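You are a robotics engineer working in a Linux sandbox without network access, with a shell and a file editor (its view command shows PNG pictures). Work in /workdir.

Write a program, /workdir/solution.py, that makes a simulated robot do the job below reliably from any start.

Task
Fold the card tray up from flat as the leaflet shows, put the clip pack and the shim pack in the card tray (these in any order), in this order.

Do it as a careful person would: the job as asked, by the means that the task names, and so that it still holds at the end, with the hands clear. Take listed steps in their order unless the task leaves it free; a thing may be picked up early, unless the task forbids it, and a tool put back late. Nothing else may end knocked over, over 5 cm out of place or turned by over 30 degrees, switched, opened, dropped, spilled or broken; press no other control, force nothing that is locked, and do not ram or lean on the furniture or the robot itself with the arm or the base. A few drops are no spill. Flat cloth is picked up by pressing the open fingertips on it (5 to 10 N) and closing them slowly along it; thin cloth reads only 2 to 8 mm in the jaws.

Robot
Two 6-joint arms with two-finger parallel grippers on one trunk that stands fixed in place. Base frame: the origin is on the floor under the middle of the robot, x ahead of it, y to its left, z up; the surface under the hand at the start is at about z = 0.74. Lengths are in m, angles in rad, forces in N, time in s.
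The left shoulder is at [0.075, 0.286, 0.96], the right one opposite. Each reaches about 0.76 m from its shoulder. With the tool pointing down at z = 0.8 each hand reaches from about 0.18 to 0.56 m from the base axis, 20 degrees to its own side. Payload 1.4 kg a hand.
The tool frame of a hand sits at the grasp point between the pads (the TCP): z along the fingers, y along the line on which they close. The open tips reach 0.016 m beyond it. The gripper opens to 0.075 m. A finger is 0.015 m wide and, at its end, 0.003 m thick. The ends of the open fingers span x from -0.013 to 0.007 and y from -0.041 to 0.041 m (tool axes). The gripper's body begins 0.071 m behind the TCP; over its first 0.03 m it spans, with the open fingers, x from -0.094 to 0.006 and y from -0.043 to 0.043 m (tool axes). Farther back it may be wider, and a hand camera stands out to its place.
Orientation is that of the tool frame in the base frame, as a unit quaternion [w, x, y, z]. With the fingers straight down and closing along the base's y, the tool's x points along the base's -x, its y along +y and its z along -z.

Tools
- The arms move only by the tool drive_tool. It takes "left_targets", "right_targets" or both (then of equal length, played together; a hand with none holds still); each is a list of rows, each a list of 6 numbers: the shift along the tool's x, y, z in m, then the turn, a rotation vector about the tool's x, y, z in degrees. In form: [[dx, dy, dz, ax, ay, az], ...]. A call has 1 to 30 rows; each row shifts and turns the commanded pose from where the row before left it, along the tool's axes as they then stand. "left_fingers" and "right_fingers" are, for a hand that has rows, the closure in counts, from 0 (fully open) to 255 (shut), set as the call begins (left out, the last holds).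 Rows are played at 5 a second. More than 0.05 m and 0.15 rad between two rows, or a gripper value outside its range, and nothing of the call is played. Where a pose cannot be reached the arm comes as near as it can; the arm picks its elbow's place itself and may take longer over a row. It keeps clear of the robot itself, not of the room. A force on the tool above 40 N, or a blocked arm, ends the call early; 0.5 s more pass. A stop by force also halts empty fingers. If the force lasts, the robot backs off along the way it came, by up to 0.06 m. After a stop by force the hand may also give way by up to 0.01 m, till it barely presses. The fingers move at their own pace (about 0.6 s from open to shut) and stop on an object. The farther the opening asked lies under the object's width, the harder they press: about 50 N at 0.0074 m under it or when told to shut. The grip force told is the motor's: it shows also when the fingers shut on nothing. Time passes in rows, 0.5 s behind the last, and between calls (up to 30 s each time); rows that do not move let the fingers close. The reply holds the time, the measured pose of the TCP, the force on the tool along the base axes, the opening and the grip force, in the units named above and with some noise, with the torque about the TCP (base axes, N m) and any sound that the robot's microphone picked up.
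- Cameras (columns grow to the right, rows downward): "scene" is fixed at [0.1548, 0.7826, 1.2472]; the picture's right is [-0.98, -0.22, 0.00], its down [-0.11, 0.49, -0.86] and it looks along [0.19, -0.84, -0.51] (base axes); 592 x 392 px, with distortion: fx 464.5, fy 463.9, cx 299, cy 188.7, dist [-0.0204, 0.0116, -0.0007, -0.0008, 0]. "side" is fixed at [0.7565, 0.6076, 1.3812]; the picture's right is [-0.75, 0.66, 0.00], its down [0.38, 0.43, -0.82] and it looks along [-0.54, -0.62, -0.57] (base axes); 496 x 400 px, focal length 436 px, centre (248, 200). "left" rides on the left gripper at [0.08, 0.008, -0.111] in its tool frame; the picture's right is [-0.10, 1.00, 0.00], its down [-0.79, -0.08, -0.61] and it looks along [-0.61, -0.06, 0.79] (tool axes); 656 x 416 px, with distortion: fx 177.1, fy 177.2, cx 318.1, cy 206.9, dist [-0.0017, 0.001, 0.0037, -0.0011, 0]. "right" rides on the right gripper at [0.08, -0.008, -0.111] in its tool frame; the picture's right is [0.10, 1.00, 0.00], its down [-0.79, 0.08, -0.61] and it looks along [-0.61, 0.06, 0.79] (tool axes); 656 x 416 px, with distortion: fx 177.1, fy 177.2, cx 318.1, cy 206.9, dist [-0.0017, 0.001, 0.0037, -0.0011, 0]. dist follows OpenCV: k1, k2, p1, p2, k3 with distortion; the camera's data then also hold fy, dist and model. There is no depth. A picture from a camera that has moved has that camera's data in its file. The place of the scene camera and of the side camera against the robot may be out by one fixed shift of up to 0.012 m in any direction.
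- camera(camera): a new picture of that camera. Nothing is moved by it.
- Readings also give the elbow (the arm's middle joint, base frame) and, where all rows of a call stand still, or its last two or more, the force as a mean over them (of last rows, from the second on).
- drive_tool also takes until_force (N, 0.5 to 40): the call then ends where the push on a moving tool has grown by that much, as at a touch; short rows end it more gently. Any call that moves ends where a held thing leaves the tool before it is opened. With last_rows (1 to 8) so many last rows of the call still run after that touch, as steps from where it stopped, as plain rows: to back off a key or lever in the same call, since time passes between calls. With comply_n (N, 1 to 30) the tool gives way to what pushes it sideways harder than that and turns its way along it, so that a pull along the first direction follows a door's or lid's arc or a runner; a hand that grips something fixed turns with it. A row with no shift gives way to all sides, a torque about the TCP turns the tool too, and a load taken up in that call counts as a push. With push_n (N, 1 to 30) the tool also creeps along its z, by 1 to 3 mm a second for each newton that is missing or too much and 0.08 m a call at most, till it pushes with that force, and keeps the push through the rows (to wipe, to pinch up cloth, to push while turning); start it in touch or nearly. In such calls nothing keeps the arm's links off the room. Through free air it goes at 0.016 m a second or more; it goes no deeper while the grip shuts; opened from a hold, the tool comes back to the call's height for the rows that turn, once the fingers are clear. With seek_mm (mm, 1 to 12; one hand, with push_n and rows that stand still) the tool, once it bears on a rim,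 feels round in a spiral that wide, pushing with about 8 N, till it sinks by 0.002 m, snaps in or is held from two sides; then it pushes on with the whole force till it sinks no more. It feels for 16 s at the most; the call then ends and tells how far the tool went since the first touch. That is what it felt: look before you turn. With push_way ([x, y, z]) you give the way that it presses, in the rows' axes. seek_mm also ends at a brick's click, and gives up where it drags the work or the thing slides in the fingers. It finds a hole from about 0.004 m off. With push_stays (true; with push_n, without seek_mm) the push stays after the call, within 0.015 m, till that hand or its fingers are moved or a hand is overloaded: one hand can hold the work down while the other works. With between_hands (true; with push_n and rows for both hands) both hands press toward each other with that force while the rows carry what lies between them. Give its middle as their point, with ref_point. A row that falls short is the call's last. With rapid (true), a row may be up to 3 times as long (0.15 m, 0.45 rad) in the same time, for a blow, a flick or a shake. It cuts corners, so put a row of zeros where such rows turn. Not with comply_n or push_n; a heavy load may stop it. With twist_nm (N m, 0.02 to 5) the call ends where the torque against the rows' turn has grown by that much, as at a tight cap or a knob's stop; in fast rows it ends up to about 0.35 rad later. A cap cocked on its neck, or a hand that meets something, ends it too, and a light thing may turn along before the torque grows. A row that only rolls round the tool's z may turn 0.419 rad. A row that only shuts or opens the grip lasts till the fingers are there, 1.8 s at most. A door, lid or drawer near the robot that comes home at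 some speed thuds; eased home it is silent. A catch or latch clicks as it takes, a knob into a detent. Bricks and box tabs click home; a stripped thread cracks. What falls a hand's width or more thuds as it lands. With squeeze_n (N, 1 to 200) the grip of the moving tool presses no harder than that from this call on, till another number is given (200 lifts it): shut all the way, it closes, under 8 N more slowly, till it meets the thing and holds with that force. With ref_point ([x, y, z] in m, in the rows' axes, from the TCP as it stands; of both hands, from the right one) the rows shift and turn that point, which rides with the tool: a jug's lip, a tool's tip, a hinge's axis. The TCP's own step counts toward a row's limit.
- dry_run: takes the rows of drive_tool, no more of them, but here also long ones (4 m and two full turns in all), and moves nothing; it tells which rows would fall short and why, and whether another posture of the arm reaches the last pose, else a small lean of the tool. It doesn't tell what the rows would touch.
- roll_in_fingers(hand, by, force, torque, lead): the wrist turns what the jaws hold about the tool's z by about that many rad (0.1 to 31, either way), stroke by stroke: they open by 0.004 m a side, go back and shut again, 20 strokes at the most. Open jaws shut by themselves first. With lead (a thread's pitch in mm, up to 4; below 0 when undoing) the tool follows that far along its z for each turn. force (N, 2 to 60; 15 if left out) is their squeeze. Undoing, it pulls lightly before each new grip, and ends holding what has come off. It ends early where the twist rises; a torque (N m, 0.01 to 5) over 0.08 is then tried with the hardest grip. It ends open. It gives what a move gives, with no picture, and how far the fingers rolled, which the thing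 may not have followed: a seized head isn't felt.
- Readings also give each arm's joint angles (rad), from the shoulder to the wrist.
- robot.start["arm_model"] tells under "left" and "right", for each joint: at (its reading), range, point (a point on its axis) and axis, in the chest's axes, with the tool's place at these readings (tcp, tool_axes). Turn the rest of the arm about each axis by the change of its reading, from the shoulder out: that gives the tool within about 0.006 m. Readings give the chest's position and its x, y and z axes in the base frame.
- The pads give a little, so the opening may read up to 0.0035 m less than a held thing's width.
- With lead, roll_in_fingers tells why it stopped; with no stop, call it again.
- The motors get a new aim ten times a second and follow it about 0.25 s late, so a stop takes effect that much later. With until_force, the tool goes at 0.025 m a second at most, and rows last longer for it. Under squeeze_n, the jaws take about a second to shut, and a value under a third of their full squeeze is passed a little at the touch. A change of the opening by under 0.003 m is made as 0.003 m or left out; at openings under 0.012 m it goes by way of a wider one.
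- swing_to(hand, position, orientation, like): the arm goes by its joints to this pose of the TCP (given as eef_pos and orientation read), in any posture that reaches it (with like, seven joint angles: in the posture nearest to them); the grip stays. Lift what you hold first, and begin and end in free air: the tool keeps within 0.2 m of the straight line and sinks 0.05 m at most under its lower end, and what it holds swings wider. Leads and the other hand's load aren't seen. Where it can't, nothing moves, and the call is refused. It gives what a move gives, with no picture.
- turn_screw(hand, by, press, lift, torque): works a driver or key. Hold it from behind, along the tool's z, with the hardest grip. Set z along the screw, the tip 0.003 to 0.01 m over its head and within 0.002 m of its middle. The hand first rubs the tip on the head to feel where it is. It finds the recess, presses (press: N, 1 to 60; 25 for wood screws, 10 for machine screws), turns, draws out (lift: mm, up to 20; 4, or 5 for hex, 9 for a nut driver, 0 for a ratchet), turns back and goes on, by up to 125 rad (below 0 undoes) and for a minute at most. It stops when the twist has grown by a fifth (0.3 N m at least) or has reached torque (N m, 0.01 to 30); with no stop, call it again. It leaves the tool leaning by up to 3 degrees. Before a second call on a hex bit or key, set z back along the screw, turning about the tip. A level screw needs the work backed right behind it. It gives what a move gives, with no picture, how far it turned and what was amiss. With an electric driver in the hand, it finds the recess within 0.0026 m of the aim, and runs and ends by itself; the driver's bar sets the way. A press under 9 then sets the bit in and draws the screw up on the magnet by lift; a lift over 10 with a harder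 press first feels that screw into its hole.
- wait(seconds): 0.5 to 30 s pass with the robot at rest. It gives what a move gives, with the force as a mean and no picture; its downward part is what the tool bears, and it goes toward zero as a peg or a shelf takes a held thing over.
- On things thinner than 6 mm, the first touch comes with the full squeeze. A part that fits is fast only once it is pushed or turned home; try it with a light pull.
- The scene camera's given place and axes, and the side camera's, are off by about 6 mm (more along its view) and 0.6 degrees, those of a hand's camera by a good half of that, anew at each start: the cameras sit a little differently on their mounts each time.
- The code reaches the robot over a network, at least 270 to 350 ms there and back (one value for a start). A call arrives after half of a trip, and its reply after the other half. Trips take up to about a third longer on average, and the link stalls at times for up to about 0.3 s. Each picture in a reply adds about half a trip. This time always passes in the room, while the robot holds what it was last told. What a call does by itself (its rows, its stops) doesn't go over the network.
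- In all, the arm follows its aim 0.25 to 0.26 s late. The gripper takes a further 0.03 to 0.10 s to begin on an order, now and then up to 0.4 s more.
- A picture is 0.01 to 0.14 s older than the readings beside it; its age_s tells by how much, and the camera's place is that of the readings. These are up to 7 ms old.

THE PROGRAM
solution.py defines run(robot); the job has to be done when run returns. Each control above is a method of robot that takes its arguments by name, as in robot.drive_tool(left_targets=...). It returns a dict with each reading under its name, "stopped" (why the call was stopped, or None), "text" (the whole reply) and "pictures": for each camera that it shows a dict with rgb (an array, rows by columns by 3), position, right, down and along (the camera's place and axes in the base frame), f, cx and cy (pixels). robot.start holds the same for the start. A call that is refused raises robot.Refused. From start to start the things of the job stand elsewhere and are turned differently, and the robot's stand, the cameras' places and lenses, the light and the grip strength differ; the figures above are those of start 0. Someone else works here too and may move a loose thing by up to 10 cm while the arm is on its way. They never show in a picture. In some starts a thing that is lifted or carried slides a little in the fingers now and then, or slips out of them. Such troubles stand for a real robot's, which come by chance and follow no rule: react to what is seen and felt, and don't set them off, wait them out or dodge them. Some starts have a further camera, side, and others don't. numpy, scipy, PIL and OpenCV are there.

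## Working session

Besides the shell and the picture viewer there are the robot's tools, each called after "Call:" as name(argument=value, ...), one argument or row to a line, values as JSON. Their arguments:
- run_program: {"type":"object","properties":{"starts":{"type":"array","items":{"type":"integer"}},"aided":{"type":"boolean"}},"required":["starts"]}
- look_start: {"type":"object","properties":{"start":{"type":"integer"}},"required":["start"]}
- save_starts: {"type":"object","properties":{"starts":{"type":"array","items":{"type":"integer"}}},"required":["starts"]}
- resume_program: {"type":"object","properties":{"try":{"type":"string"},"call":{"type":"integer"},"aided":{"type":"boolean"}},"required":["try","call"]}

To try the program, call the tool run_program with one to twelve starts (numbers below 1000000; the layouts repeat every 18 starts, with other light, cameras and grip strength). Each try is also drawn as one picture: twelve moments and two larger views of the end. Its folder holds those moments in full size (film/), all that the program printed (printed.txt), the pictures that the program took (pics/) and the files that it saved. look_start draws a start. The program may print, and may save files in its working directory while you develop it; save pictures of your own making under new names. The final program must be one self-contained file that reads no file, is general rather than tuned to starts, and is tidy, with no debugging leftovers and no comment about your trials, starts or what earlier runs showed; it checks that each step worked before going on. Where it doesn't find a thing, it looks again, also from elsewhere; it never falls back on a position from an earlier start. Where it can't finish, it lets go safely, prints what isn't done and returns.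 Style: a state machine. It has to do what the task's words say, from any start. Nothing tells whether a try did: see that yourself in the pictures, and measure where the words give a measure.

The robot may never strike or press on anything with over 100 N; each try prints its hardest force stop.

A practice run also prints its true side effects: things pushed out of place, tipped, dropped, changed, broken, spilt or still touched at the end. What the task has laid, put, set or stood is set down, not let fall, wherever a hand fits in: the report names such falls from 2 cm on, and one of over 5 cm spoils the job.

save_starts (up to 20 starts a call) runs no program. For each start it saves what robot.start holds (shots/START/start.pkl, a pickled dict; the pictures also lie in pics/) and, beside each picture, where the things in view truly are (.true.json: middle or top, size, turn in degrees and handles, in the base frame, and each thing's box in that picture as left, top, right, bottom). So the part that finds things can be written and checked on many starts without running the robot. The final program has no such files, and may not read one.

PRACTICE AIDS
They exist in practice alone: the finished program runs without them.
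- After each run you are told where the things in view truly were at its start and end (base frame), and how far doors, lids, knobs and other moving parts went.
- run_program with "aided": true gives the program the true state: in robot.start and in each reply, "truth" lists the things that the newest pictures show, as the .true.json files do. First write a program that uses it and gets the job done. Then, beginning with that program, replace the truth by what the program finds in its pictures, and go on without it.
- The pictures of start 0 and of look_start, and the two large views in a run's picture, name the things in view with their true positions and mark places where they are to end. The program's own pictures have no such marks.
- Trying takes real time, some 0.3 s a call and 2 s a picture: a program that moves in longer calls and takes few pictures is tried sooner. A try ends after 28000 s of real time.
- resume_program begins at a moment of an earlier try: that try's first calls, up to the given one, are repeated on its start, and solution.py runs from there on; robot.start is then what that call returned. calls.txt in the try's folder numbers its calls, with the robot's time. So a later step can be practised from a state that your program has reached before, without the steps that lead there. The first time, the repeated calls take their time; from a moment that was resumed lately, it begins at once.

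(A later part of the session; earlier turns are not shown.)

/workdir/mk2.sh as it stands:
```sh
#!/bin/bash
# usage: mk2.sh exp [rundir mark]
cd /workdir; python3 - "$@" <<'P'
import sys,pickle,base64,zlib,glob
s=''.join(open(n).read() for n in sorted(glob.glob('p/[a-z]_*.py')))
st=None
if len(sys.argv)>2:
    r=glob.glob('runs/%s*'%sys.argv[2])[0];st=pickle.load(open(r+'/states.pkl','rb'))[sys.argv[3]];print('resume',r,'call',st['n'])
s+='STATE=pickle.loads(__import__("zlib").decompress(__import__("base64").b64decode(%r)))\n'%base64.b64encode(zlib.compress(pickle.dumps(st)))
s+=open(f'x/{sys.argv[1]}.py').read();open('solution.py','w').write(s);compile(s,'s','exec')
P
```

Call:
run_program(
  starts=[1017,1018,1019,1020,1021,1022,1023,1024,1025,1031],
)

```text
start 1017: the program ran to its end; ended at 1248 s after 572 calls; force stops 0; side effects: none; picture: runs/090_start1017/film.png
truly, at the start (base frame, m): card tray middle [0.434, -0.064, 0.741], turned 97.0 degrees; clip pack middle [0.506, 0.283, 0.753], turned -169.0 degrees; card tray inside top [0.43, -0.065, 0.743], turned 97.0 degrees; shim pack middle [0.532, -0.528, 0.751], turned -110.0 degrees; card tray left back ear middle [0.355, -0.211, 0.741], turned to 0.0 degrees (shut 90.0, open 0.0); card tray left wall top middle [0.456, -0.238, 0.741], turned to 0.0 degrees (shut 90.0, open 0.0); card tray left outer wall middle [0.452, -0.203, 0.741], turned to 0.0 degrees (shut 90.0, open 0.0); card tray left inner wall middle [0.46, -0.272, 0.741], turned to 0.0 degrees (shut 90.0, open 0.0); card tray back wall middle [0.336, -0.077, 0.741], turned to 0.0 degrees (shut 90.0, open 0.0); card tray left front ear middle [0.547, -0.186, 0.741], turned to 0.0 degrees (shut 90.0,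 open 0.0); card tray front wall middle [0.531, -0.052, 0.741], turned to 0.0 degrees (shut 90.0, open 0.0); card tray right back ear middle [0.32, 0.057, 0.741], turned to 0.0 degrees (shut 90.0, open 0.0); card tray right outer wall middle [0.416, 0.074, 0.741], turned to 0.0 degrees (shut 90.0, open 0.0); card tray right inner wall middle [0.407, 0.143, 0.741], turned to 0.0 degrees (shut 90.0, open 0.0); card tray right wall top middle [0.411, 0.109, 0.741], turned to 0.0 degrees (shut 90.0, open 0.0); card tray right front ear middle [0.512, 0.082, 0.741], turned to 0.0 degrees (shut 90.0, open 0.0)
truly, at the end (base frame, m): card tray middle [0.393, -0.013, 0.741], turned 89.0 degrees; clip pack middle [0.384, 0.031, 0.756], turned 89.0 degrees; card tray inside top [0.389, -0.013, 0.743], turned 89.0 degrees; shim pack middle [0.377, -0.057, 0.754], turned -91.0 degrees; card tray left wall top middle [0.391, -0.118, 0.805], turned to 80.9 degrees (shut 90.0, open 0.0); card tray left back ear middle [0.355, -0.117, 0.771], turned to 89.6 degrees (shut 90.0, open 0.0); card tray left outer wall middle [0.391, -0.121, 0.773], turned to 89.6 degrees (shut 90.0, open 0.0); card tray left inner wall middle [0.391, -0.114, 0.774], turned to 98.3 degrees (shut 90.0, open 0.0); card tray left front ear middle [0.427, -0.119, 0.772], turned to 89.6 degrees (shut 90.0, open 0.0); card tray right wall top middle [0.396, 0.093, 0.805], turned to 81.0 degrees (shut 90.0, open 0.0); card tray right outer wall middle [0.396, 0.096, 0.773], turned to 89.6 degrees (shut 90.0, open 0.0); card tray right inner wall middle [0.396, 0.089, 0.774], turned to 98.2 degrees (shut 90.0, open 0.0); card tray right front ear middle [0.432, 0.092, 0.772], turned to 89.6 degrees (shut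 90.0, open 0.0); card tray back wall middle [0.327, -0.011, 0.773], turned to 90.7 degrees (shut 90.0, open 0.0); card tray front wall middle [0.46, -0.014, 0.773], turned to 90.3 degrees (shut 90.0, open 0.0)
truly, parts that move: card tray left back ear turns from 90 (shut) to 0 (open) degrees: 0 at the start, -12.5 to 153 on the way, 89.6 at the end; card tray left wall top turns from 90 (shut) to 0 (open) degrees: 0 at the start, 0 to 99.7 on the way, 80.9 at the end; card tray left outer wall turns from 90 (shut) to 0 (open) degrees: 0 at the start, -0.1 to 90.4 on the way, 89.6 at the end; card tray left inner wall turns from 90 (shut) to 0 (open) degrees: 0 at the start, -0.2 to 108 on the way, 98.3 at the end; card tray back wall turns from 90 (shut) to 0 (open) degrees: 0 at the start, 0 to 140.9 on the way, 90.7 at the end; card tray left front ear turns from 90 (shut) to 0 (open) degrees: 0 at the start, -13.1 to 148.1 on the way, 89.6 at the end; card tray front wall turns from 90 (shut) to 0 (open) degrees: 0 at the start, 0 to 141.2 on the way, 90.3 at the end; card tray right back ear turns from 90 (shut) to 0 (open) degrees: 0 at the start, -12.5 to 145 on the way, 89.6 at the end
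The tray is folded and both packs are in it.

start 1018: the program ran to its end; ended at 1253 s after 564 calls; force stops 0; side effects: none; picture: runs/090_start1018/film.png
truly, at the start (base frame, m): card tray middle [0.454, -0.05, 0.741], turned -108.0 degrees; clip pack middle [0.385, 0.352, 0.753], turned -138.0 degrees; card tray inside top [0.458, -0.052, 0.743], turned -108.0 degrees; shim pack middle [0.346, -0.343, 0.751], turned -30.0 degrees; card tray right front ear middle [0.32, -0.148, 0.741], turned to 0.0 degrees (shut 90.0, open 0.0); card tray right outer wall middle [0.411, -0.183, 0.741], turned to 0.0 degrees (shut 90.0, open 0.0); card tray right wall top middle [0.4, -0.217, 0.741], turned to 0.0 degrees (shut 90.0, open 0.0); card tray right inner wall middle [0.389, -0.249, 0.741], turned to 0.0 degrees (shut 90.0, open 0.0); card tray left front ear middle [0.404, 0.108, 0.741], turned to 0.0 degrees (shut 90.0, open 0.0); card tray front wall middle [0.361, -0.02, 0.741], turned to 0.0 degrees (shut 90.0, open 0.0); card tray right back ear middle [0.504, -0.209, 0.741], turned to 0.0 degrees (shut 90.0, open 0.0); card tray left outer wall middle [0.498, 0.083, 0.741], turned to 0.0 degrees (shut 90.0, open 0.0); card tray left wall top middle [0.508, 0.116, 0.741], turned to 0.0 degrees (shut 90.0, open 0.0); card tray left inner wall middle [0.519, 0.149, 0.741], turned to 0.0 degrees (shut 90.0, open 0.0); card tray back wall middle [0.547, -0.081, 0.741], turned to 0.0 degrees (shut 90.0, open 0.0); card tray left back ear middle [0.588, 0.048, 0.741], turned to 0.0 degrees (shut 90.0, open 0.0)
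truly, at the end (base frame, m): card tray middle [0.395, -0.015, 0.741], turned -92.0 degrees; clip pack middle [0.387, 0.027, 0.756], turned -92.0 degrees; card tray inside top [0.399, -0.016, 0.743], turned -92.0 degrees; shim pack middle [0.38, -0.059, 0.754], turned -92.0 degrees; card tray right wall top middle [0.39, -0.121, 0.805], turned to 80.8 degrees (shut 90.0, open 0.0); card tray right front ear middle [0.354, -0.119, 0.771], turned to 89.6 degrees (shut 90.0, open 0.0); card tray right outer wall middle [0.39, -0.124, 0.773], turned to 89.6 degrees (shut 90.0, open 0.0); card tray right inner wall middle [0.39, -0.117, 0.774], turned to 98.5 degrees (shut 90.0, open 0.0); card tray left wall top middle [0.399, 0.09, 0.805], turned to 80.1 degrees (shut 90.0, open 0.0); card tray right back ear middle [0.427, -0.122, 0.772], turned to 89.6 degrees (shut 90.0, open 0.0); card tray left front ear middle [0.363, 0.091, 0.771], turned to 89.6 degrees (shut 90.0, open 0.0); card tray left outer wall middle [0.399, 0.093, 0.773], turned to 89.6 degrees (shut 90.0, open 0.0); card tray left inner wall middle [0.399, 0.086, 0.775], turned to 99.2 degrees (shut 90.0, open 0.0); card tray left back ear middle [0.436, 0.088, 0.772], turned to 89.6 degrees (shut 90.0, open 0.0); card tray front wall middle [0.329, -0.013, 0.773], turned to 90.7 degrees (shut 90.0, open 0.0); card tray back wall middle [0.461, -0.018, 0.773], turned to 89.9 degrees (shut 90.0, open 0.0)
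truly, parts that move: card tray right front ear turns from 90 (shut) to 0 (open) degrees: 0 at the start, -13.8 to 149.5 on the way, 89.6 at the end; card tray right outer wall turns from 90 (shut) to 0 (open) degrees: 0 at the start, -0.1 to 90.4 on the way, 89.6 at the end; card tray right wall top turns from 90 (shut) to 0 (open) degrees: 0 at the start, 0 to 99.7 on the way, 80.8 at the end; card tray right inner wall turns from 90 (shut) to 0 (open) degrees: 0 at the start, -0.2 to 111.5 on the way, 98.5 at the end; card tray left front ear turns from 90 (shut) to 0 (open) degrees: 0 at the start, -13.8 to 149.6 on the way, 89.6 at the end; card tray front wall turns from 90 (shut) to 0 (open) degrees: 0 at the start, 0 to 141.5 on the way, 90.7 at the end; card tray right back ear turns from 90 (shut) to 0 (open) degrees: 0 at the start, -13.8 to 147.1 on the way, 89.6 at the end; card tray left outer wall turns from 90 (shut) to 0 (open) degrees: 0 at the start, -0.1 to 94.4 on the way, 89.6 at the end
The tray is folded and both packs are in it.

start 1019: the program ran to its end; ended at 1374 s after 609 calls; force stops 0; side effects: none; picture: runs/090_start1019/film.png
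truly, at the start (base frame, m): card tray middle [0.415, 0.143, 0.741], turned -83.0 degrees; clip pack middle [0.377, 0.558, 0.753], turned -97.0 degrees; card tray inside top [0.419, 0.143, 0.743], turned -83.0 degrees; shim pack middle [0.405, -0.214, 0.751], turned 140.0 degrees; card tray left front ear middle [0.302, 0.264, 0.741], turned to 0.0 degrees (shut 90.0, open 0.0); card tray right front ear middle [0.336, -0.003, 0.741], turned to 0.0 degrees (shut 90.0, open 0.0); card tray left outer wall middle [0.397, 0.282, 0.741], turned to 0.0 degrees (shut 90.0, open 0.0); card tray left wall top middle [0.393, 0.316, 0.741], turned to 0.0 degrees (shut 90.0, open 0.0); card tray front wall middle [0.317, 0.13, 0.741], turned to 0.0 degrees (shut 90.0, open 0.0); card tray left inner wall middle [0.388, 0.35, 0.741], turned to 0.0 degrees (shut 90.0, open 0.0); card tray right outer wall middle [0.433, 0.004, 0.741], turned to 0.0 degrees (shut 90.0, open 0.0); card tray right wall top middle [0.437, -0.031, 0.741], turned to 0.0 degrees (shut 90.0, open 0.0); card tray right inner wall middle [0.441, -0.065, 0.741], turned to 0.0 degrees (shut 90.0, open 0.0); card tray left back ear middle [0.494, 0.289, 0.741], turned to 0.0 degrees (shut 90.0, open 0.0); card tray back wall middle [0.512, 0.155, 0.741], turned to 0.0 degrees (shut 90.0, open 0.0); card tray right back ear middle [0.528, 0.021, 0.741], turned to 0.0 degrees (shut 90.0, open 0.0)
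truly, at the end (base frame, m): card tray middle [0.417, 0.067, 0.741], turned -90.0 degrees; clip pack middle [0.405, 0.11, 0.756], turned -90.0 degrees; card tray inside top [0.421, 0.067, 0.743], turned -90.0 degrees; shim pack middle [0.4, 0.022, 0.754], turned 90.0 degrees; card tray left wall top middle [0.416, 0.172, 0.805], turned to 80.6 degrees (shut 90.0, open 0.0); card tray left front ear middle [0.38, 0.172, 0.771], turned to 89.6 degrees (shut 90.0, open 0.0); card tray left outer wall middle [0.416, 0.175, 0.773], turned to 89.6 degrees (shut 90.0, open 0.0); card tray left inner wall middle [0.416, 0.168, 0.774], turned to 98.7 degrees (shut 90.0, open 0.0); card tray left back ear middle [0.453, 0.172, 0.772], turned to 89.6 degrees (shut 90.0, open 0.0); card tray front wall middle [0.351, 0.066, 0.773], turned to 90.5 degrees (shut 90.0, open 0.0); card tray right wall top middle [0.417, -0.039, 0.805], turned to 80.2 degrees (shut 90.0, open 0.0); card tray right front ear middle [0.381, -0.039, 0.771], turned to 89.6 degrees (shut 90.0, open 0.0); card tray right outer wall middle [0.418, -0.042, 0.773], turned to 89.6 degrees (shut 90.0, open 0.0); card tray right inner wall middle [0.417, -0.035, 0.775], turned to 99.1 degrees (shut 90.0, open 0.0); card tray back wall middle [0.484, 0.067, 0.773], turned to 89.2 degrees (shut 90.0, open 0.0); card tray right back ear middle [0.454, -0.038, 0.772], turned to 89.6 degrees (shut 90.0, open 0.0)
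truly, parts that move: card tray left front ear turns from 90 (shut) to 0 (open) degrees: 0 at the start, -7.3 to 143.6 on the way, 89.6 at the end; card tray right front ear turns from 90 (shut) to 0 (open) degrees: 0 at the start, -7.3 to 145.8 on the way, 89.6 at the end; card tray left outer wall turns from 90 (shut) to 0 (open) degrees: 0 at the start, -0.1 to 94.7 on the way, 89.6 at the end; card tray left wall top turns from 90 (shut) to 0 (open) degrees: 0 at the start, -0.1 to 98.5 on the way, 80.6 at the end; card tray front wall turns from 90 (shut) to 0 (open) degrees: 0 at the start, 0 to 138.4 on the way, 90.5 at the end; card tray left inner wall turns from 90 (shut) to 0 (open) degrees: 0 at the start, -0.2 to 106.9 on the way, 98.7 at the end; card tray right outer wall turns from 90 (shut) to 0 (open) degrees: 0 at the start, -0.1 to 90.4 on the way, 89.6 at the end; card tray right wall top turns from 90 (shut) to 0 (open) degrees: 0 at the start, -0.1 to 99.6 on the way, 80.2 at the end
The tray is folded and both packs are in it.

start 1020: the program ran to its end; ended at 1270 s after 578 calls; force stops 0; side effects: none; picture: runs/090_start1020/film.png
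truly, at the start (base frame, m): card tray middle [0.527, -0.094, 0.741], turned -77.0 degrees; clip pack middle [0.539, 0.294, 0.753], turned 172.0 degrees; card tray inside top [0.531, -0.093, 0.743], turned -77.0 degrees; shim pack middle [0.591, -0.376, 0.751], turned -54.0 degrees; card tray front wall middle [0.432, -0.116, 0.741], turned to 0.0 degrees (shut 90.0, open 0.0); card tray right front ear middle [0.464, -0.247, 0.741], turned to 0.0 degrees (shut 90.0, open 0.0); card tray left front ear middle [0.402, 0.015, 0.741], turned to 0.0 degrees (shut 90.0, open 0.0); card tray right outer wall middle [0.559, -0.23, 0.741], turned to 0.0 degrees (shut 90.0, open 0.0); card tray right wall top middle [0.567, -0.264, 0.741], turned to 0.0 degrees (shut 90.0, open 0.0); card tray left outer wall middle [0.495, 0.042, 0.741], turned to -0.0 degrees (shut 90.0, open 0.0); card tray right inner wall middle [0.575, -0.297, 0.742], turned to 0.0 degrees (shut 90.0, open 0.0); card tray left wall top middle [0.487, 0.076, 0.741], turned to 0.0 degrees (shut 90.0, open 0.0); card tray back wall middle [0.623, -0.071, 0.742], turned to 0.0 degrees (shut 90.0, open 0.0); card tray right back ear middle [0.652, -0.203, 0.741], turned to 0.0 degrees (shut 90.0, open 0.0); card tray left inner wall middle [0.479, 0.11, 0.741], turned to 0.0 degrees (shut 90.0, open 0.0); card tray left back ear middle [0.59, 0.06, 0.742], turned to 0.0 degrees (shut 90.0, open 0.0)
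truly, at the end (base frame, m): card tray middle [0.417, -0.022, 0.741], turned -88.0 degrees; clip pack middle [0.409, 0.022, 0.756], turned 91.0 degrees; card tray inside top [0.421, -0.022, 0.743], turned -88.0 degrees; shim pack middle [0.403, -0.065, 0.754], turned -85.0 degrees; card tray right wall top middle [0.42, -0.128, 0.805], turned to 81.4 degrees (shut 90.0, open 0.0); card tray right front ear middle [0.384, -0.129, 0.771], turned to 89.6 degrees (shut 90.0, open 0.0); card tray right outer wall middle [0.42, -0.131, 0.773], turned to 89.6 degrees (shut 90.0, open 0.0); card tray right inner wall middle [0.42, -0.124, 0.774], turned to 97.8 degrees (shut 90.0, open 0.0); card tray right back ear middle [0.457, -0.126, 0.771], turned to 89.6 degrees (shut 90.0, open 0.0); card tray left wall top middle [0.413, 0.083, 0.805], turned to 80.2 degrees (shut 90.0, open 0.0); card tray left front ear middle [0.377, 0.081, 0.771], turned to 89.6 degrees (shut 90.0, open 0.0); card tray left outer wall middle [0.413, 0.086, 0.773], turned to 89.6 degrees (shut 90.0, open 0.0); card tray left inner wall middle [0.414, 0.079, 0.775], turned to 99.0 degrees (shut 90.0, open 0.0); card tray left back ear middle [0.45, 0.084, 0.771], turned to 89.6 degrees (shut 90.0, open 0.0); card tray front wall middle [0.351, -0.025, 0.773], turned to 90.7 degrees (shut 90.0, open 0.0); card tray back wall middle [0.483, -0.02, 0.773], turned to 90.4 degrees (shut 90.0, open 0.0)
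truly, parts that move: card tray front wall turns from 90 (shut) to 0 (open) degrees: 0 at the start, 0 to 141.3 on the way, 90.7 at the end; card tray right front ear turns from 90 (shut) to 0 (open) degrees: 0 at the start, -13.5 to 143.9 on the way, 89.6 at the end; card tray left front ear turns from 90 (shut) to 0 (open) degrees: 0 at the start, -13.5 to 148.3 on the way, 89.6 at the end; card tray right outer wall turns from 90 (shut) to 0 (open) degrees: 0 at the start, -0.1 to 90.4 on the way, 89.6 at the end; card tray right wall top turns from 90 (shut) to 0 (open) degrees: 0 at the start, 0 to 99.7 on the way, 81.4 at the end; card tray left outer wall turns from 90 (shut) to 0 (open) degrees: -0 at the start, -0.1 to 94.4 on the way, 89.6 at the end; card tray right inner wall turns from 90 (shut) to 0 (open) degrees: 0 at the start, -0.2 to 110.1 on the way, 97.8 at the end; card tray left wall top turns from 90 (shut) to 0 (open) degrees: 0 at the start, 0 to 98.9 on the way, 80.2 at the end
The tray is folded and both packs are in it.

start 1021: the program ran to its end; ended at 1312 s after 601 calls; force stops 0; side effects: none; picture: runs/090_start1021/film.png
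truly, at the start (base frame, m): card tray middle [0.505, 0.031, 0.741], turned -110.0 degrees; clip pack middle [0.562, 0.328, 0.753], turned -21.0 degrees; card tray inside top [0.508, 0.029, 0.743], turned -110.0 degrees; shim pack middle [0.597, -0.29, 0.751], turned -6.0 degrees; card tray right inner wall middle [0.432, -0.166, 0.741], turned to 0.0 degrees (shut 90.0, open 0.0); card tray left front ear middle [0.461, 0.191, 0.741], turned to 0.0 degrees (shut 90.0, open 0.0); card tray right wall top middle [0.444, -0.133, 0.741], turned to 0.0 degrees (shut 90.0, open 0.0)
truly, at the end (base frame, m): card tray middle [0.419, 0.032, 0.741], turned -87.0 degrees; clip pack middle [0.406, 0.073, 0.756], turned -88.0 degrees; card tray inside top [0.422, 0.032, 0.743], turned -87.0 degrees; shim pack middle [0.405, -0.013, 0.754], turned -87.0 degrees; card tray left wall top middle [0.413, 0.137, 0.805], turned to 80.5 degrees (shut 90.0, open 0.0); card tray left front ear middle [0.377, 0.135, 0.771], turned to 89.6 degrees (shut 90.0, open 0.0); card tray left outer wall middle [0.412, 0.14, 0.773], turned to 89.6 degrees (shut 90.0, open 0.0); card tray left inner wall middle [0.413, 0.133, 0.774], turned to 98.8 degrees (shut 90.0, open 0.0); card tray left back ear middle [0.449, 0.139, 0.772], turned to 89.6 degrees (shut 90.0, open 0.0); card tray right wall top middle [0.424, -0.073, 0.805], turned to 80.6 degrees (shut 90.0, open 0.0); card tray right front ear middle [0.388, -0.075, 0.771], turned to 89.6 degrees (shut 90.0, open 0.0); card tray right outer wall middle [0.425, -0.076, 0.773], turned to 89.6 degrees (shut 90.0, open 0.0); card tray right inner wall middle [0.424, -0.069, 0.774], turned to 98.7 degrees (shut 90.0, open 0.0); card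 tray front wall middle [0.353, 0.028, 0.773], turned to 90.7 degrees (shut 90.0, open 0.0); card tray right back ear middle [0.461, -0.071, 0.772], turned to 89.6 degrees (shut 90.0, open 0.0); card tray back wall middle [0.485, 0.036, 0.773], turned to 90.2 degrees (shut 90.0, open 0.0)
truly, parts that move: card tray right inner wall turns from 90 (shut) to 0 (open) degrees: 0 at the start, -0.2 to 110.5 on the way, 98.7 at the end; card tray left front ear turns from 90 (shut) to 0 (open) degrees: 0 at the start, -16.9 to 149 on the way, 89.6 at the end; card tray right wall top turns from 90 (shut) to 0 (open) degrees: 0 at the start, -0.1 to 99.4 on the way, 80.6 at the end; card tray right front ear turns from 90 (shut) to 0 (open) degrees: 0 at the start, -16.9 to 145.3 on the way, 89.6 at the end; card tray front wall turns from 90 (shut) to 0 (open) degrees: 0 at the start, 0 to 142.6 on the way, 90.7 at the end; card tray right outer wall turns from 90 (shut) to 0 (open) degrees: 0 at the start, -0.1 to 90.4 on the way, 89.6 at the end; card tray left outer wall turns from 90 (shut) to 0 (open) degrees: 0 at the start, -0.1 to 94.4 on the way, 89.6 at the end; card tray right back ear turns from 90 (shut) to 0 (open) degrees: 0 at the start, -14.2 to 142.2 on the way, 89.6 at the end
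The tray is folded and both packs are in it.

start 1022: the program ran to its end; ended at 1369 s after 597 calls; force stops 0; side effects: none; picture: runs/090_start1022/film.png
truly, at the start (base frame, m): card tray middle [0.499, -0.015, 0.741], turned -68.0 degrees; clip pack middle [0.506, 0.34, 0.753], turned -123.0 degrees; card tray inside top [0.502, -0.014, 0.743], turned -68.0 degrees; shim pack middle [0.623, -0.396, 0.751], turned 97.0 degrees; card tray left inner wall middle [0.421, 0.179, 0.741], turned to 0.0 degrees (shut 90.0, open 0.0); card tray left wall top middle [0.434, 0.147, 0.741], turned to 0.0 degrees (shut 90.0, open 0.0); card tray right front ear middle [0.459, -0.177, 0.741], turned to 0.0 degrees (shut 90.0, open 0.0)
truly, at the end (base frame, m): card tray middle [0.405, -0.016, 0.741], turned -88.0 degrees; clip pack middle [0.39, 0.03, 0.756], turned -88.0 degrees; card tray inside top [0.409, -0.016, 0.743], turned -88.0 degrees; shim pack middle [0.388, -0.057, 0.754], turned 98.0 degrees; card tray right wall top middle [0.408, -0.121, 0.805], turned to 80.7 degrees (shut 90.0, open 0.0); card tray right front ear middle [0.372, -0.122, 0.771], turned to 89.6 degrees (shut 90.0, open 0.0); card tray right outer wall middle [0.408, -0.124, 0.773], turned to 89.6 degrees (shut 90.0, open 0.0); card tray right inner wall middle [0.408, -0.117, 0.774], turned to 98.5 degrees (shut 90.0, open 0.0); card tray left wall top middle [0.401, 0.089, 0.805], turned to 80.1 degrees (shut 90.0, open 0.0); card tray right back ear middle [0.444, -0.12, 0.772], turned to 89.6 degrees (shut 90.0, open 0.0); card tray left outer wall middle [0.401, 0.092, 0.773], turned to 89.6 degrees (shut 90.0, open 0.0); card tray left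 inner wall middle [0.401, 0.085, 0.775], turned to 99.1 degrees (shut 90.0, open 0.0); card tray left back ear middle [0.438, 0.09, 0.772], turned to 89.6 degrees (shut 90.0, open 0.0); card tray front wall middle [0.338, -0.018, 0.773], turned to 90.7 degrees (shut 90.0, open 0.0); card tray back wall middle [0.471, -0.014, 0.773], turned to 89.9 degrees (shut 90.0, open 0.0)
truly, parts that move: card tray left inner wall turns from 90 (shut) to 0 (open) degrees: 0 at the start, -0.2 to 111 on the way, 99.1 at the end; card tray left wall top turns from 90 (shut) to 0 (open) degrees: 0 at the start, 0 to 99.8 on the way, 80.1 at the end; card tray right front ear turns from 90 (shut) to 0 (open) degrees: 0 at the start, -22.6 to 146.3 on the way, 89.6 at the end; card tray left front ear turns from 90 (shut) to 0 (open) degrees: 0 at the start, -22.6 to 144.5 on the way, 89.6 at the end; card tray left outer wall turns from 90 (shut) to 0 (open) degrees: 0 at the start, -0.1 to 93.1 on the way, 89.6 at the end; card tray front wall turns from 90 (shut) to 0 (open) degrees: 0 at the start, 0 to 144.6 on the way, 90.7 at the end; card tray left back ear turns from 90 (shut) to 0 (open) degrees: 0 at the start, -19.7 to 146.1 on the way, 89.6 at the end; card tray right outer wall turns from 90 (shut) to 0 (open) degrees: 0 at the start, -0.1 to 90.4 on the way, 89.6 at the end
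The tray is folded and both packs are in it.

start 1023: the program ran to its end; ended at 1690 s after 774 calls; force stops 1, the hardest at 40 N; side effects: none; picture: runs/090_start1023/film.png
truly, at the start (base frame, m): card tray middle [0.412, -0.13, 0.741], turned 75.0 degrees; clip pack middle [0.502, 0.314, 0.753], turned -31.0 degrees; card tray inside top [0.408, -0.129, 0.743], turned 75.0 degrees; shim pack middle [0.545, -0.347, 0.751], turned 153.0 degrees; card tray right back ear middle [0.353, 0.025, 0.741], turned to 0.0 degrees (shut 90.0, open 0.0); card tray right inner wall middle [0.466, 0.072, 0.741], turned to 0.0 degrees (shut 90.0, open 0.0); card tray right wall top middle [0.457, 0.038, 0.741], turned to 0.0 degrees (shut 90.0, open 0.0); card tray right outer wall middle [0.448, 0.005, 0.741], turned to 0.0 degrees (shut 90.0, open 0.0); card tray back wall middle [0.317, -0.105, 0.741], turned to 0.0 degrees (shut 90.0, open 0.0); card tray left inner wall middle [0.358, -0.333, 0.741], turned to 0.0 degrees (shut 90.0, open 0.0); card tray right front ear middle [0.54, -0.025, 0.741], turned to 0.0 degrees (shut 90.0, open 0.0); card tray left wall top middle [0.366, -0.299, 0.741], turned to 0.0 degrees (shut 90.0, open 0.0); card tray left outer wall middle [0.375, -0.266, 0.741], turned to 0.0 degrees (shut 90.0, open 0.0); card tray front wall middle [0.506, -0.156, 0.741], turned to 0.0 degrees (shut 90.0, open 0.0); card tray left back ear middle [0.283, -0.236, 0.741], turned to 0.0 degrees (shut 90.0, open 0.0); card tray left front ear middle [0.47, -0.286, 0.741], turned to 0.0 degrees (shut 90.0, open 0.0)
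truly, at the end (base frame, m): card tray middle [0.408, -0.03, 0.741], turned 89.0 degrees; clip pack middle [0.401, 0.013, 0.756], turned -91.0 degrees; card tray inside top [0.404, -0.03, 0.743], turned 89.0 degrees; shim pack middle [0.56, -0.051, 0.751], turned 156.0 degrees; card tray left wall top middle [0.407, -0.135, 0.805], turned to 82.9 degrees (shut 90.0, open 0.0); card tray left outer wall middle [0.407, -0.138, 0.773], turned to 89.6 degrees (shut 90.0, open 0.0); card tray left inner wall middle [0.407, -0.131, 0.774], turned to 96.4 degrees (shut 90.0, open 0.0); card tray left front ear middle [0.443, -0.135, 0.772], turned to 89.6 degrees (shut 90.0, open 0.0); card tray right wall top middle [0.41, 0.076, 0.805], turned to 81.5 degrees (shut 90.0, open 0.0); card tray right back ear middle [0.374, 0.076, 0.771], turned to 89.6 degrees (shut 90.0, open 0.0); card tray right outer wall middle [0.41, 0.079, 0.773], turned to 89.6 degrees (shut 90.0, open 0.0); card tray right inner wall middle [0.41, 0.072, 0.774], turned to 97.8 degrees (shut 90.0, open 0.0); card tray right front ear middle [0.447, 0.075, 0.772], turned to 89.6 degrees (shut 90.0, open 0.0); card tray back wall middle [0.342, -0.029, 0.773], turned to 90.7 degrees (shut 90.0, open 0.0); card tray front wall middle [0.475, -0.031, 0.773], turned to 89.9 degrees (shut 90.0, open 0.0)
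truly, parts that move: card tray right back ear turns from 90 (shut) to 0 (open) degrees: 0 at the start, -12.7 to 145.1 on the way, 89.6 at the end; card tray right inner wall turns from 90 (shut) to 0 (open) degrees: 0 at the start, -0.2 to 110.3 on the way, 97.8 at the end; card tray right wall top turns from 90 (shut) to 0 (open) degrees: 0 at the start, -0.1 to 99 on the way, 81.5 at the end; card tray right outer wall turns from 90 (shut) to 0 (open) degrees: 0 at the start, -0.1 to 95.2 on the way, 89.6 at the end; card tray back wall turns from 90 (shut) to 0 (open) degrees: 0 at the start, 0 to 140.9 on the way, 90.7 at the end; card tray left inner wall turns from 90 (shut) to 0 (open) degrees: 0 at the start, 0 to 110.4 on the way, 96.4 at the end; card tray right front ear turns from 90 (shut) to 0 (open) degrees: 0 at the start, -14 to 147.1 on the way, 89.6 at the end; card tray left wall top turns from 90 (shut) to 0 (open) degrees: 0 at the start, -3.9 to 99.5 on the way, 82.9 at the end
Trouble in the step "lift flap": stopped in row 6 (right hand): the force on the tool passed its limit at 40 N (the readings are from after the stop); the commanded pose is now the measured one
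Not done: the shim pack is not in the tray.

start 1024: the program ran to its end; ended at 1292 s after 567 calls; force stops 0; side effects: none; picture: runs/090_start1024/film.png
truly, at the start (base frame, m): card tray middle [0.491, -0.005, 0.741], turned -88.0 degrees; clip pack middle [0.378, 0.345, 0.753], turned -70.0 degrees; card tray inside top [0.495, -0.005, 0.743], turned -88.0 degrees; shim pack middle [0.518, -0.352, 0.751], turned 29.0 degrees; card tray left front ear middle [0.391, 0.127, 0.741], turned to 0.0 degrees (shut 90.0, open 0.0); card tray front wall middle [0.393, -0.007, 0.741], turned to 0.0 degrees (shut 90.0, open 0.0); card tray left outer wall middle [0.487, 0.135, 0.741], turned to 0.0 degrees (shut 90.0, open 0.0); card tray left wall top middle [0.486, 0.17, 0.741], turned to 0.0 degrees (shut 90.0, open 0.0); card tray left inner wall middle [0.485, 0.204, 0.741], turned to 0.0 degrees (shut 90.0, open 0.0); card tray right front ear middle [0.398, -0.142, 0.741], turned to 0.0 degrees (shut 90.0, open 0.0); card tray left back ear middle [0.584, 0.133, 0.741], turned to 0.0 degrees (shut 90.0, open 0.0); card tray back wall middle [0.589, -0.002, 0.741], turned to 0.0 degrees (shut 90.0, open 0.0); card tray right outer wall middle [0.495, -0.145, 0.741], turned to 0.0 degrees (shut 90.0, open 0.0); card tray right inner wall middle [0.497, -0.214, 0.741], turned to 0.0 degrees (shut 90.0, open 0.0); card tray right wall top middle [0.496, -0.18, 0.741], turned to 0.0 degrees (shut 90.0, open 0.0); card tray right back ear middle [0.591, -0.137, 0.741], turned to 0.0 degrees (shut 90.0, open 0.0)
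truly, at the end (base frame, m): card tray middle [0.401, -0.003, 0.741], turned -94.0 degrees; clip pack middle [0.396, 0.04, 0.756], turned -94.0 degrees; card tray inside top [0.405, -0.004, 0.743], turned -94.0 degrees; shim pack middle [0.386, -0.046, 0.754], turned 86.0 degrees; card tray right wall top middle [0.394, -0.108, 0.805], turned to 80.5 degrees (shut 90.0, open 0.0); card tray right front ear middle [0.358, -0.106, 0.771], turned to 89.6 degrees (shut 90.0, open 0.0); card tray right outer wall middle [0.394, -0.112, 0.773], turned to 89.6 degrees (shut 90.0, open 0.0); card tray right inner wall middle [0.394, -0.105, 0.774], turned to 98.7 degrees (shut 90.0, open 0.0); card tray left wall top middle [0.408, 0.102, 0.805], turned to 80.9 degrees (shut 90.0, open 0.0); card tray right back ear middle [0.431, -0.111, 0.772], turned to 89.6 degrees (shut 90.0, open 0.0); card tray left front ear middle [0.372, 0.104, 0.771], turned to 89.6 degrees (shut 90.0, open 0.0); card tray left outer wall middle [0.408, 0.105, 0.773], turned to 89.6 degrees (shut 90.0, open 0.0); card tray left inner wall middle [0.408, 0.098, 0.774], turned to 98.4 degrees (shut 90.0, open 0.0); card tray left back ear middle [0.445, 0.099, 0.772], turned to 89.6 degrees (shut 90.0, open 0.0); card tray front wall middle [0.335, 0.001, 0.773], turned to 90.7 degrees (shut 90.0, open 0.0); card tray back wall middle [0.468, -0.008, 0.773], turned to 89.2 degrees (shut 90.0, open 0.0)
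truly, parts that move: card tray left front ear turns from 90 (shut) to 0 (open) degrees: 0 at the start, -12.5 to 144.5 on the way, 89.6 at the end; card tray front wall turns from 90 (shut) to 0 (open) degrees: 0 at the start, 0 to 140.9 on the way, 90.7 at the end; card tray left outer wall turns from 90 (shut) to 0 (open) degrees: 0 at the start, -0.1 to 94.3 on the way, 89.6 at the end; card tray left wall top turns from 90 (shut) to 0 (open) degrees: 0 at the start, 0 to 99.1 on the way, 80.9 at the end; card tray left inner wall turns from 90 (shut) to 0 (open) degrees: 0 at the start, -0.2 to 105.7 on the way, 98.4 at the end; card tray right front ear turns from 90 (shut) to 0 (open) degrees: 0 at the start, -12.5 to 157.8 on the way, 89.6 at the end; card tray left back ear turns from 90 (shut) to 0 (open) degrees: 0 at the start, -13 to 146.4 on the way, 89.6 at the end; card tray back wall turns from 90 (shut) to 0 (open) degrees: 0 at the start, 0 to 141.1 on the way, 89.2 at the end
The tray is folded and both packs are in it.

start 1025: the program ran to its end; ended at 1291 s after 589 calls; force stops 0; side effects: none; picture: runs/090_start1025/film.png
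truly, at the start (base frame, m): card tray middle [0.455, 0.109, 0.741], turned 45.0 degrees; clip pack middle [0.396, 0.403, 0.753], turned 80.0 degrees; card tray inside top [0.452, 0.112, 0.743], turned 45.0 degrees; shim pack middle [0.593, -0.209, 0.751], turned 134.0 degrees; card tray back wall middle [0.385, 0.178, 0.741], turned to 0.0 degrees (shut 90.0, open 0.0); card tray left back ear middle [0.291, 0.081, 0.741], turned to 0.0 degrees (shut 90.0, open 0.0); card tray right back ear middle [0.481, 0.273, 0.741], turned to 0.0 degrees (shut 90.0, open 0.0); card tray left outer wall middle [0.357, 0.009, 0.741], turned to 0.0 degrees (shut 90.0, open 0.0); card tray right outer wall middle [0.553, 0.209, 0.741], turned to 0.0 degrees (shut 90.0, open 0.0); card tray left wall top middle [0.332, -0.015, 0.741], turned to 0.0 degrees (shut 90.0, open 0.0); card tray right wall top middle [0.578, 0.234, 0.741], turned to 0.0 degrees (shut 90.0, open 0.0); card tray left inner wall middle [0.308, -0.04, 0.741], turned to 0.0 degrees (shut 90.0, open 0.0); card tray front wall middle [0.525, 0.04, 0.741], turned to 0.0 degrees (shut 90.0, open 0.0); card tray right inner wall middle [0.602, 0.258, 0.741], turned to 0.0 degrees (shut 90.0, open 0.0); card tray left front ear middle [0.429, -0.055, 0.741], turned to 0.0 degrees (shut 90.0, open 0.0); card tray right front ear middle [0.619, 0.137, 0.741], turned to 0.0 degrees (shut 90.0, open 0.0)
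truly, at the end (base frame, m): card tray middle [0.39, 0.068, 0.741], turned 93.0 degrees; clip pack middle [0.379, 0.111, 0.756], turned 93.0 degrees; card tray inside top [0.386, 0.068, 0.743], turned 93.0 degrees; shim pack middle [0.378, 0.026, 0.754], turned 93.0 degrees; card tray right wall top middle [0.385, 0.173, 0.805], turned to 80.3 degrees (shut 90.0, open 0.0); card tray right back ear middle [0.349, 0.171, 0.771], turned to 89.6 degrees (shut 90.0, open 0.0); card tray right outer wall middle [0.385, 0.177, 0.773], turned to 89.6 degrees (shut 90.0, open 0.0); card tray right inner wall middle [0.385, 0.169, 0.775], turned to 98.9 degrees (shut 90.0, open 0.0); card tray right front ear middle [0.421, 0.175, 0.771], turned to 89.6 degrees (shut 90.0, open 0.0); card tray back wall middle [0.324, 0.065, 0.773], turned to 90.7 degrees (shut 90.0, open 0.0); card tray left wall top middle [0.395, -0.037, 0.805], turned to 81.4 degrees (shut 90.0, open 0.0); card tray left back ear middle [0.359, -0.039, 0.771], turned to 89.6 degrees (shut 90.0, open 0.0); card tray front wall middle [0.456, 0.071, 0.773], turned to 90.4 degrees (shut 90.0, open 0.0); card tray left outer wall middle [0.395, -0.04, 0.773], turned to 89.6 degrees (shut 90.0, open 0.0); card tray left inner wall middle [0.395, -0.033, 0.774], turned to 97.9 degrees (shut 90.0, open 0.0); card tray left front ear middle [0.432, -0.035, 0.771], turned to 89.6 degrees (shut 90.0, open 0.0)
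truly, parts that move: card tray back wall turns from 90 (shut) to 0 (open) degrees: 0 at the start, 0 to 140.7 on the way, 90.7 at the end; card tray left back ear turns from 90 (shut) to 0 (open) degrees: 0 at the start, -12.1 to 153 on the way, 89.6 at the end; card tray right back ear turns from 90 (shut) to 0 (open) degrees: 0 at the start, -12.1 to 145 on the way, 89.6 at the end; card tray left outer wall turns from 90 (shut) to 0 (open) degrees: 0 at the start, -0.1 to 90.4 on the way, 89.6 at the end; card tray right outer wall turns from 90 (shut) to 0 (open) degrees: 0 at the start, -0.1 to 95 on the way, 89.6 at the end; card tray left wall top turns from 90 (shut) to 0 (open) degrees: 0 at the start, 0 to 99.7 on the way, 81.4 at the end; card tray right wall top turns from 90 (shut) to 0 (open) degrees: 0 at the start, 0 to 98.4 on the way, 80.3 at the end; card tray left inner wall turns from 90 (shut) to 0 (open) degrees: 0 at the start, -0.2 to 109 on the way, 97.9 at the end
The tray is folded and both packs are in it.

start 1031: the program ran to its end; ended at 1515 s after 692 calls; force stops 0; side effects: none; picture: runs/090_start1031/film.png
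truly, at the start (base frame, m): card tray middle [0.267, 0.202, 0.741], turned -54.0 degrees; clip pack middle [0.105, 0.507, 0.753], turned -159.0 degrees; card tray inside top [0.27, 0.204, 0.743], turned -54.0 degrees; shim pack middle [0.394, -0.097, 0.751], turned -63.0 degrees; card tray right front ear middle [0.267, 0.036, 0.741], turned to 0.0 degrees (shut 90.0, open 0.0); card tray right outer wall middle [0.348, 0.088, 0.741], turned to 0.0 degrees (shut 90.0, open 0.0); card tray right wall top middle [0.369, 0.06, 0.741], turned to 0.0 degrees (shut 90.0, open 0.0); card tray right inner wall middle [0.389, 0.032, 0.741], turned to 0.0 degrees (shut 90.0, open 0.0); card tray front wall middle [0.187, 0.144, 0.741], turned to 0.0 degrees (shut 90.0, open 0.0); card tray right back ear middle [0.424, 0.149, 0.741], turned to 0.0 degrees (shut 90.0, open 0.0); card tray left inner wall middle [0.144, 0.372, 0.741], turned to 0.0 degrees (shut 90.0, open 0.0); card tray back wall middle [0.346, 0.259, 0.741], turned to 0.0 degrees (shut 90.0, open 0.0); card tray left wall top middle [0.164, 0.344, 0.741], turned to 0.0 degrees (shut 90.0, open 0.0); card tray left front ear middle [0.109, 0.255, 0.741], turned to 0.0 degrees (shut 90.0, open 0.0); card tray left outer wall middle [0.185, 0.315, 0.741], turned to 0.0 degrees (shut 90.0, open 0.0); card tray left back ear middle [0.266, 0.368, 0.741], turned to 0.0 degrees (shut 90.0, open 0.0)
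truly, at the end (base frame, m): card tray middle [0.406, 0.052, 0.741], turned -85.0 degrees; clip pack middle [0.392, 0.093, 0.756], turned 95.0 degrees; card tray inside top [0.41, 0.052, 0.743], turned -85.0 degrees; shim pack middle [0.396, 0.008, 0.754], turned -85.0 degrees; card tray left wall top middle [0.397, 0.156, 0.805], turned to 81.7 degrees (shut 90.0, open 0.0); card tray left front ear middle [0.361, 0.153, 0.771], turned to 89.6 degrees (shut 90.0, open 0.0); card tray left outer wall middle [0.397, 0.16, 0.773], turned to 89.6 degrees (shut 90.0, open 0.0); card tray left inner wall middle [0.397, 0.153, 0.774], turned to 97.6 degrees (shut 90.0, open 0.0); card tray left back ear middle [0.434, 0.159, 0.772], turned to 89.6 degrees (shut 90.0, open 0.0); leaflet middle [0.468, 0.488, 0.873], turned -39.0 degrees; card tray front wall middle [0.34, 0.046, 0.773], turned to 90.7 degrees (shut 90.0, open 0.0); card tray right wall top middle [0.414, -0.053, 0.805], turned to 80.6 degrees (shut 90.0, open 0.0); card tray right front ear middle [0.378, -0.056, 0.771], turned to 89.6 degrees (shut 90.0, open 0.0); card tray right outer wall middle [0.415, -0.057, 0.773], turned to 89.6 degrees (shut 90.0, open 0.0); card tray back wall middle [0.472, 0.057, 0.773], turned to 89.4 degrees (shut 90.0, open 0.0); card tray right inner wall middle [0.414, -0.049, 0.774], turned to 98.7 degrees (shut 90.0, open 0.0)
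truly, parts that move: card tray right front ear turns from 90 (shut) to 0 (open) degrees: 0 at the start, -16.7 to 145.3 on the way, 89.6 at the end; card tray right outer wall turns from 90 (shut) to 0 (open) degrees: 0 at the start, -0.7 to 90.4 on the way, 89.6 at the end; card tray right wall top turns from 90 (shut) to 0 (open) degrees: 0 at the start, -0.1 to 99.7 on the way, 80.6 at the end; card tray right inner wall turns from 90 (shut) to 0 (open) degrees: 0 at the start, 0 to 110.1 on the way, 98.7 at the end; card tray front wall turns from 90 (shut) to 0 (open) degrees: 0 at the start, 0 to 142.4 on the way, 90.7 at the end; card tray right back ear turns from 90 (shut) to 0 (open) degrees: 0 at the start, -16.6 to 136.8 on the way, 89.6 at the end; card tray left inner wall turns from 90 (shut) to 0 (open) degrees: 0 at the start, -0.2 to 110.5 on the way, 97.6 at the end; card tray back wall turns from 90 (shut) to 0 (open) degrees: 0 at the start, 0 to 142.4 on the way, 89.4 at the end
Trouble in the step "fold ears": the right hand cannot reach
The tray is folded and both packs are in it.
```

View /workdir/runs/090_start1023/film.png

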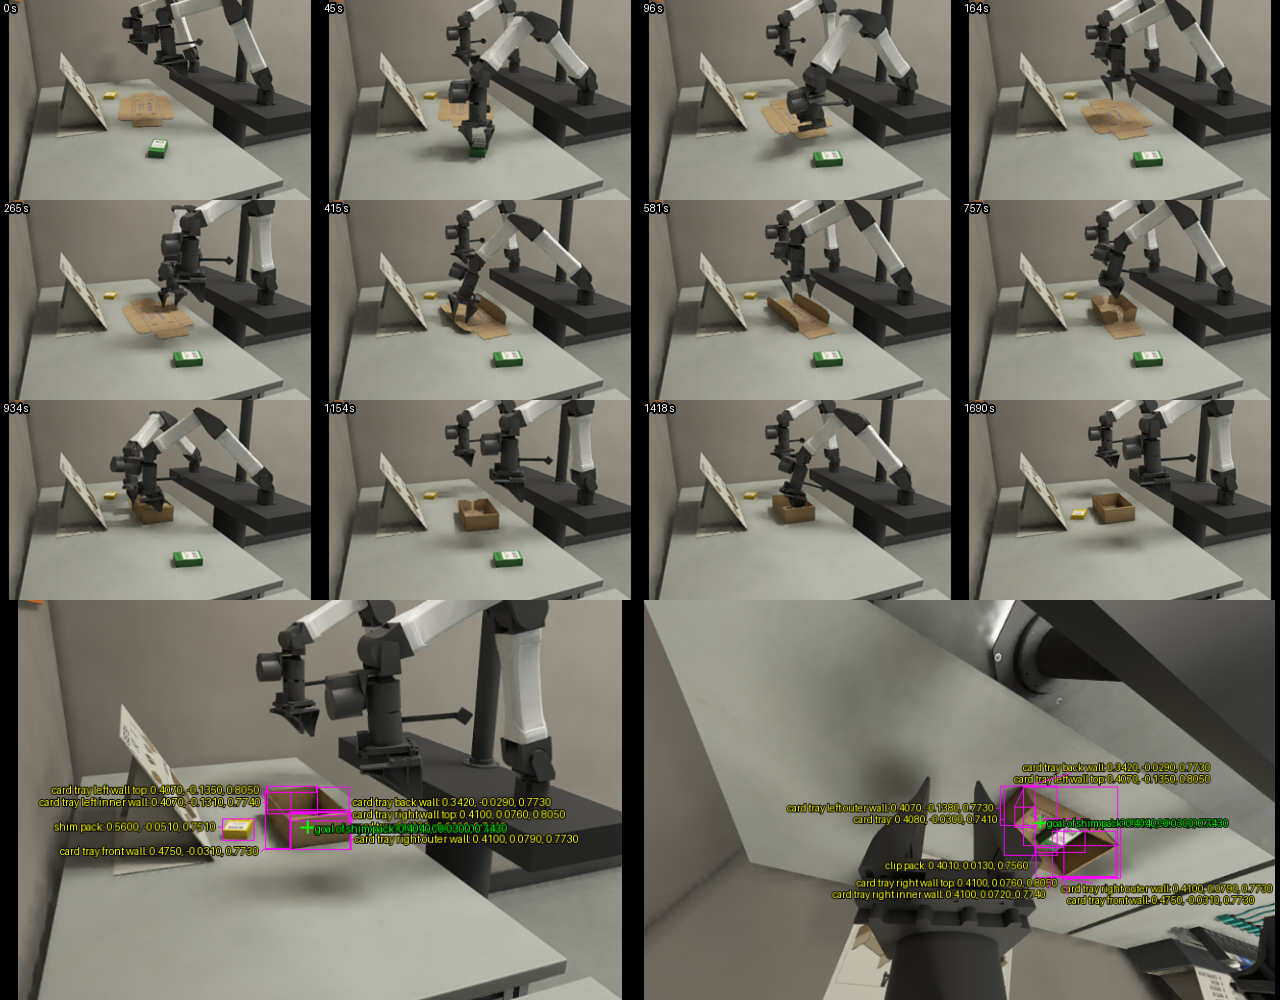

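```bash
cd /workdir; cp final.py final_090.py; cp -r p p_bak090; ./mk2.sh all; awk 'NR>=655{printf "%s %s %s; ", $1,$2,substr($4,1,3)}' runs/090_start1023/calls.txt
```

```text
655 1465.3 dri; 656 1467.4 dri; 657 1470.9 dri; 658 1472.8 dri; 659 1475.1 dri; 660 1475.5 cam; 661 1478.1 dri; 662 1481.5 dri; 663 1481.8 cam; 664 1483.8 dri; 665 1484.2 cam; 666 1486.0 dri; 667 1487.8 dri; 668 1489.9 dri; 669 1493.3 dri; 670 1495.2 dri; 671 1497.5 dri; 672 1497.9 cam; 673 1500.5 dri; 674 1503.7 dri; 675 1504.1 cam; 676 1506.2 dri; 677 1506.5 cam; 678 1508.3 dri; 679 1510.2 dri; 680 1512.3 dri; 681 1515.7 dri; 682 1517.7 dri; 683 1520.0 dri; 684 1520.3 cam; 685 1523.4 dri; 686 1526.9 dri; 687 1527.2 cam; 688 1529.3 dri; 689 1529.7 cam; 690 1531.4 dri; 691 1533.3 dri; 692 1535.3 dri; 693 1538.6 dri; 694 1540.5 dri; 695 1542.9 dri; 696 1543.2 cam; 697 1545.8 dri; 698 1548.9 dri; 699 1549.3 cam; 700 1551.3 dri; 701 1551.7 cam; 702 1553.6 dri; 703 1555.5 dri; 704 1557.6 dri; 705 1561.0 dri; 706 1562.9 dri; 707 1565.3 dri; 708 1565.6 cam; 709 1568.7 dri; 710 1572.5 dri; 711 1572.9 cam; 712 1574.9 dri; 713 1575.3 cam; 714 1577.0 dri; 715 1579.0 dri; 716 1581.1 dri; 717 1584.4 dri; 718 1586.4 dri; 719 1588.7 dri; 720 1589.1 cam; 721 1591.7 dri; 722 1595.1 dri; 723 1595.5 cam; 724 1597.5 dri; 725 1597.9 cam; 726 1599.7 dri; 727 1601.6 dri; 728 1603.7 dri; 729 1607.2 dri; 730 1609.2 dri; 731 1611.5 dri; 732 1611.9 cam; 733 1614.3 dri; 734 1617.3 dri; 735 1617.7 cam; 736 1619.7 dri; 737 1620.1 cam; 738 1621.9 dri; 739 1623.8 dri; 740 1626.0 dri; 741 1629.5 dri; 742 1631.4 dri; 743 1633.7 dri; 744 1634.0 cam; 745 1636.8 dri; 746 1640.3 dri; 747 1640.7 cam; 748 1642.7 dri; 749 1643.0 cam; 750 1644.8 dri; 751 1646.8 dri; 752 1648.9 dri; 753 1652.4 dri; 754 1654.4 dri; 755 1656.7 dri; 756 1657.2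 cam; 757 1660.4 dri; 758 1664.4 dri; 759 1664.8 cam; 760 1666.8 dri; 761 1667.1 cam; 762 1668.9 dri; 763 1671.0 dri; 764 1673.1 dri; 765 1676.4 dri; 766 1678.3 dri; 767 1680.7 dri; 768 1681.0 cam; 769 1683.0 dri; 770 1684.1 dri; 771 1685.3 swi; 772 1687.0 dri; 773 1688.2 dri; 774 1690.3 swi; 
```

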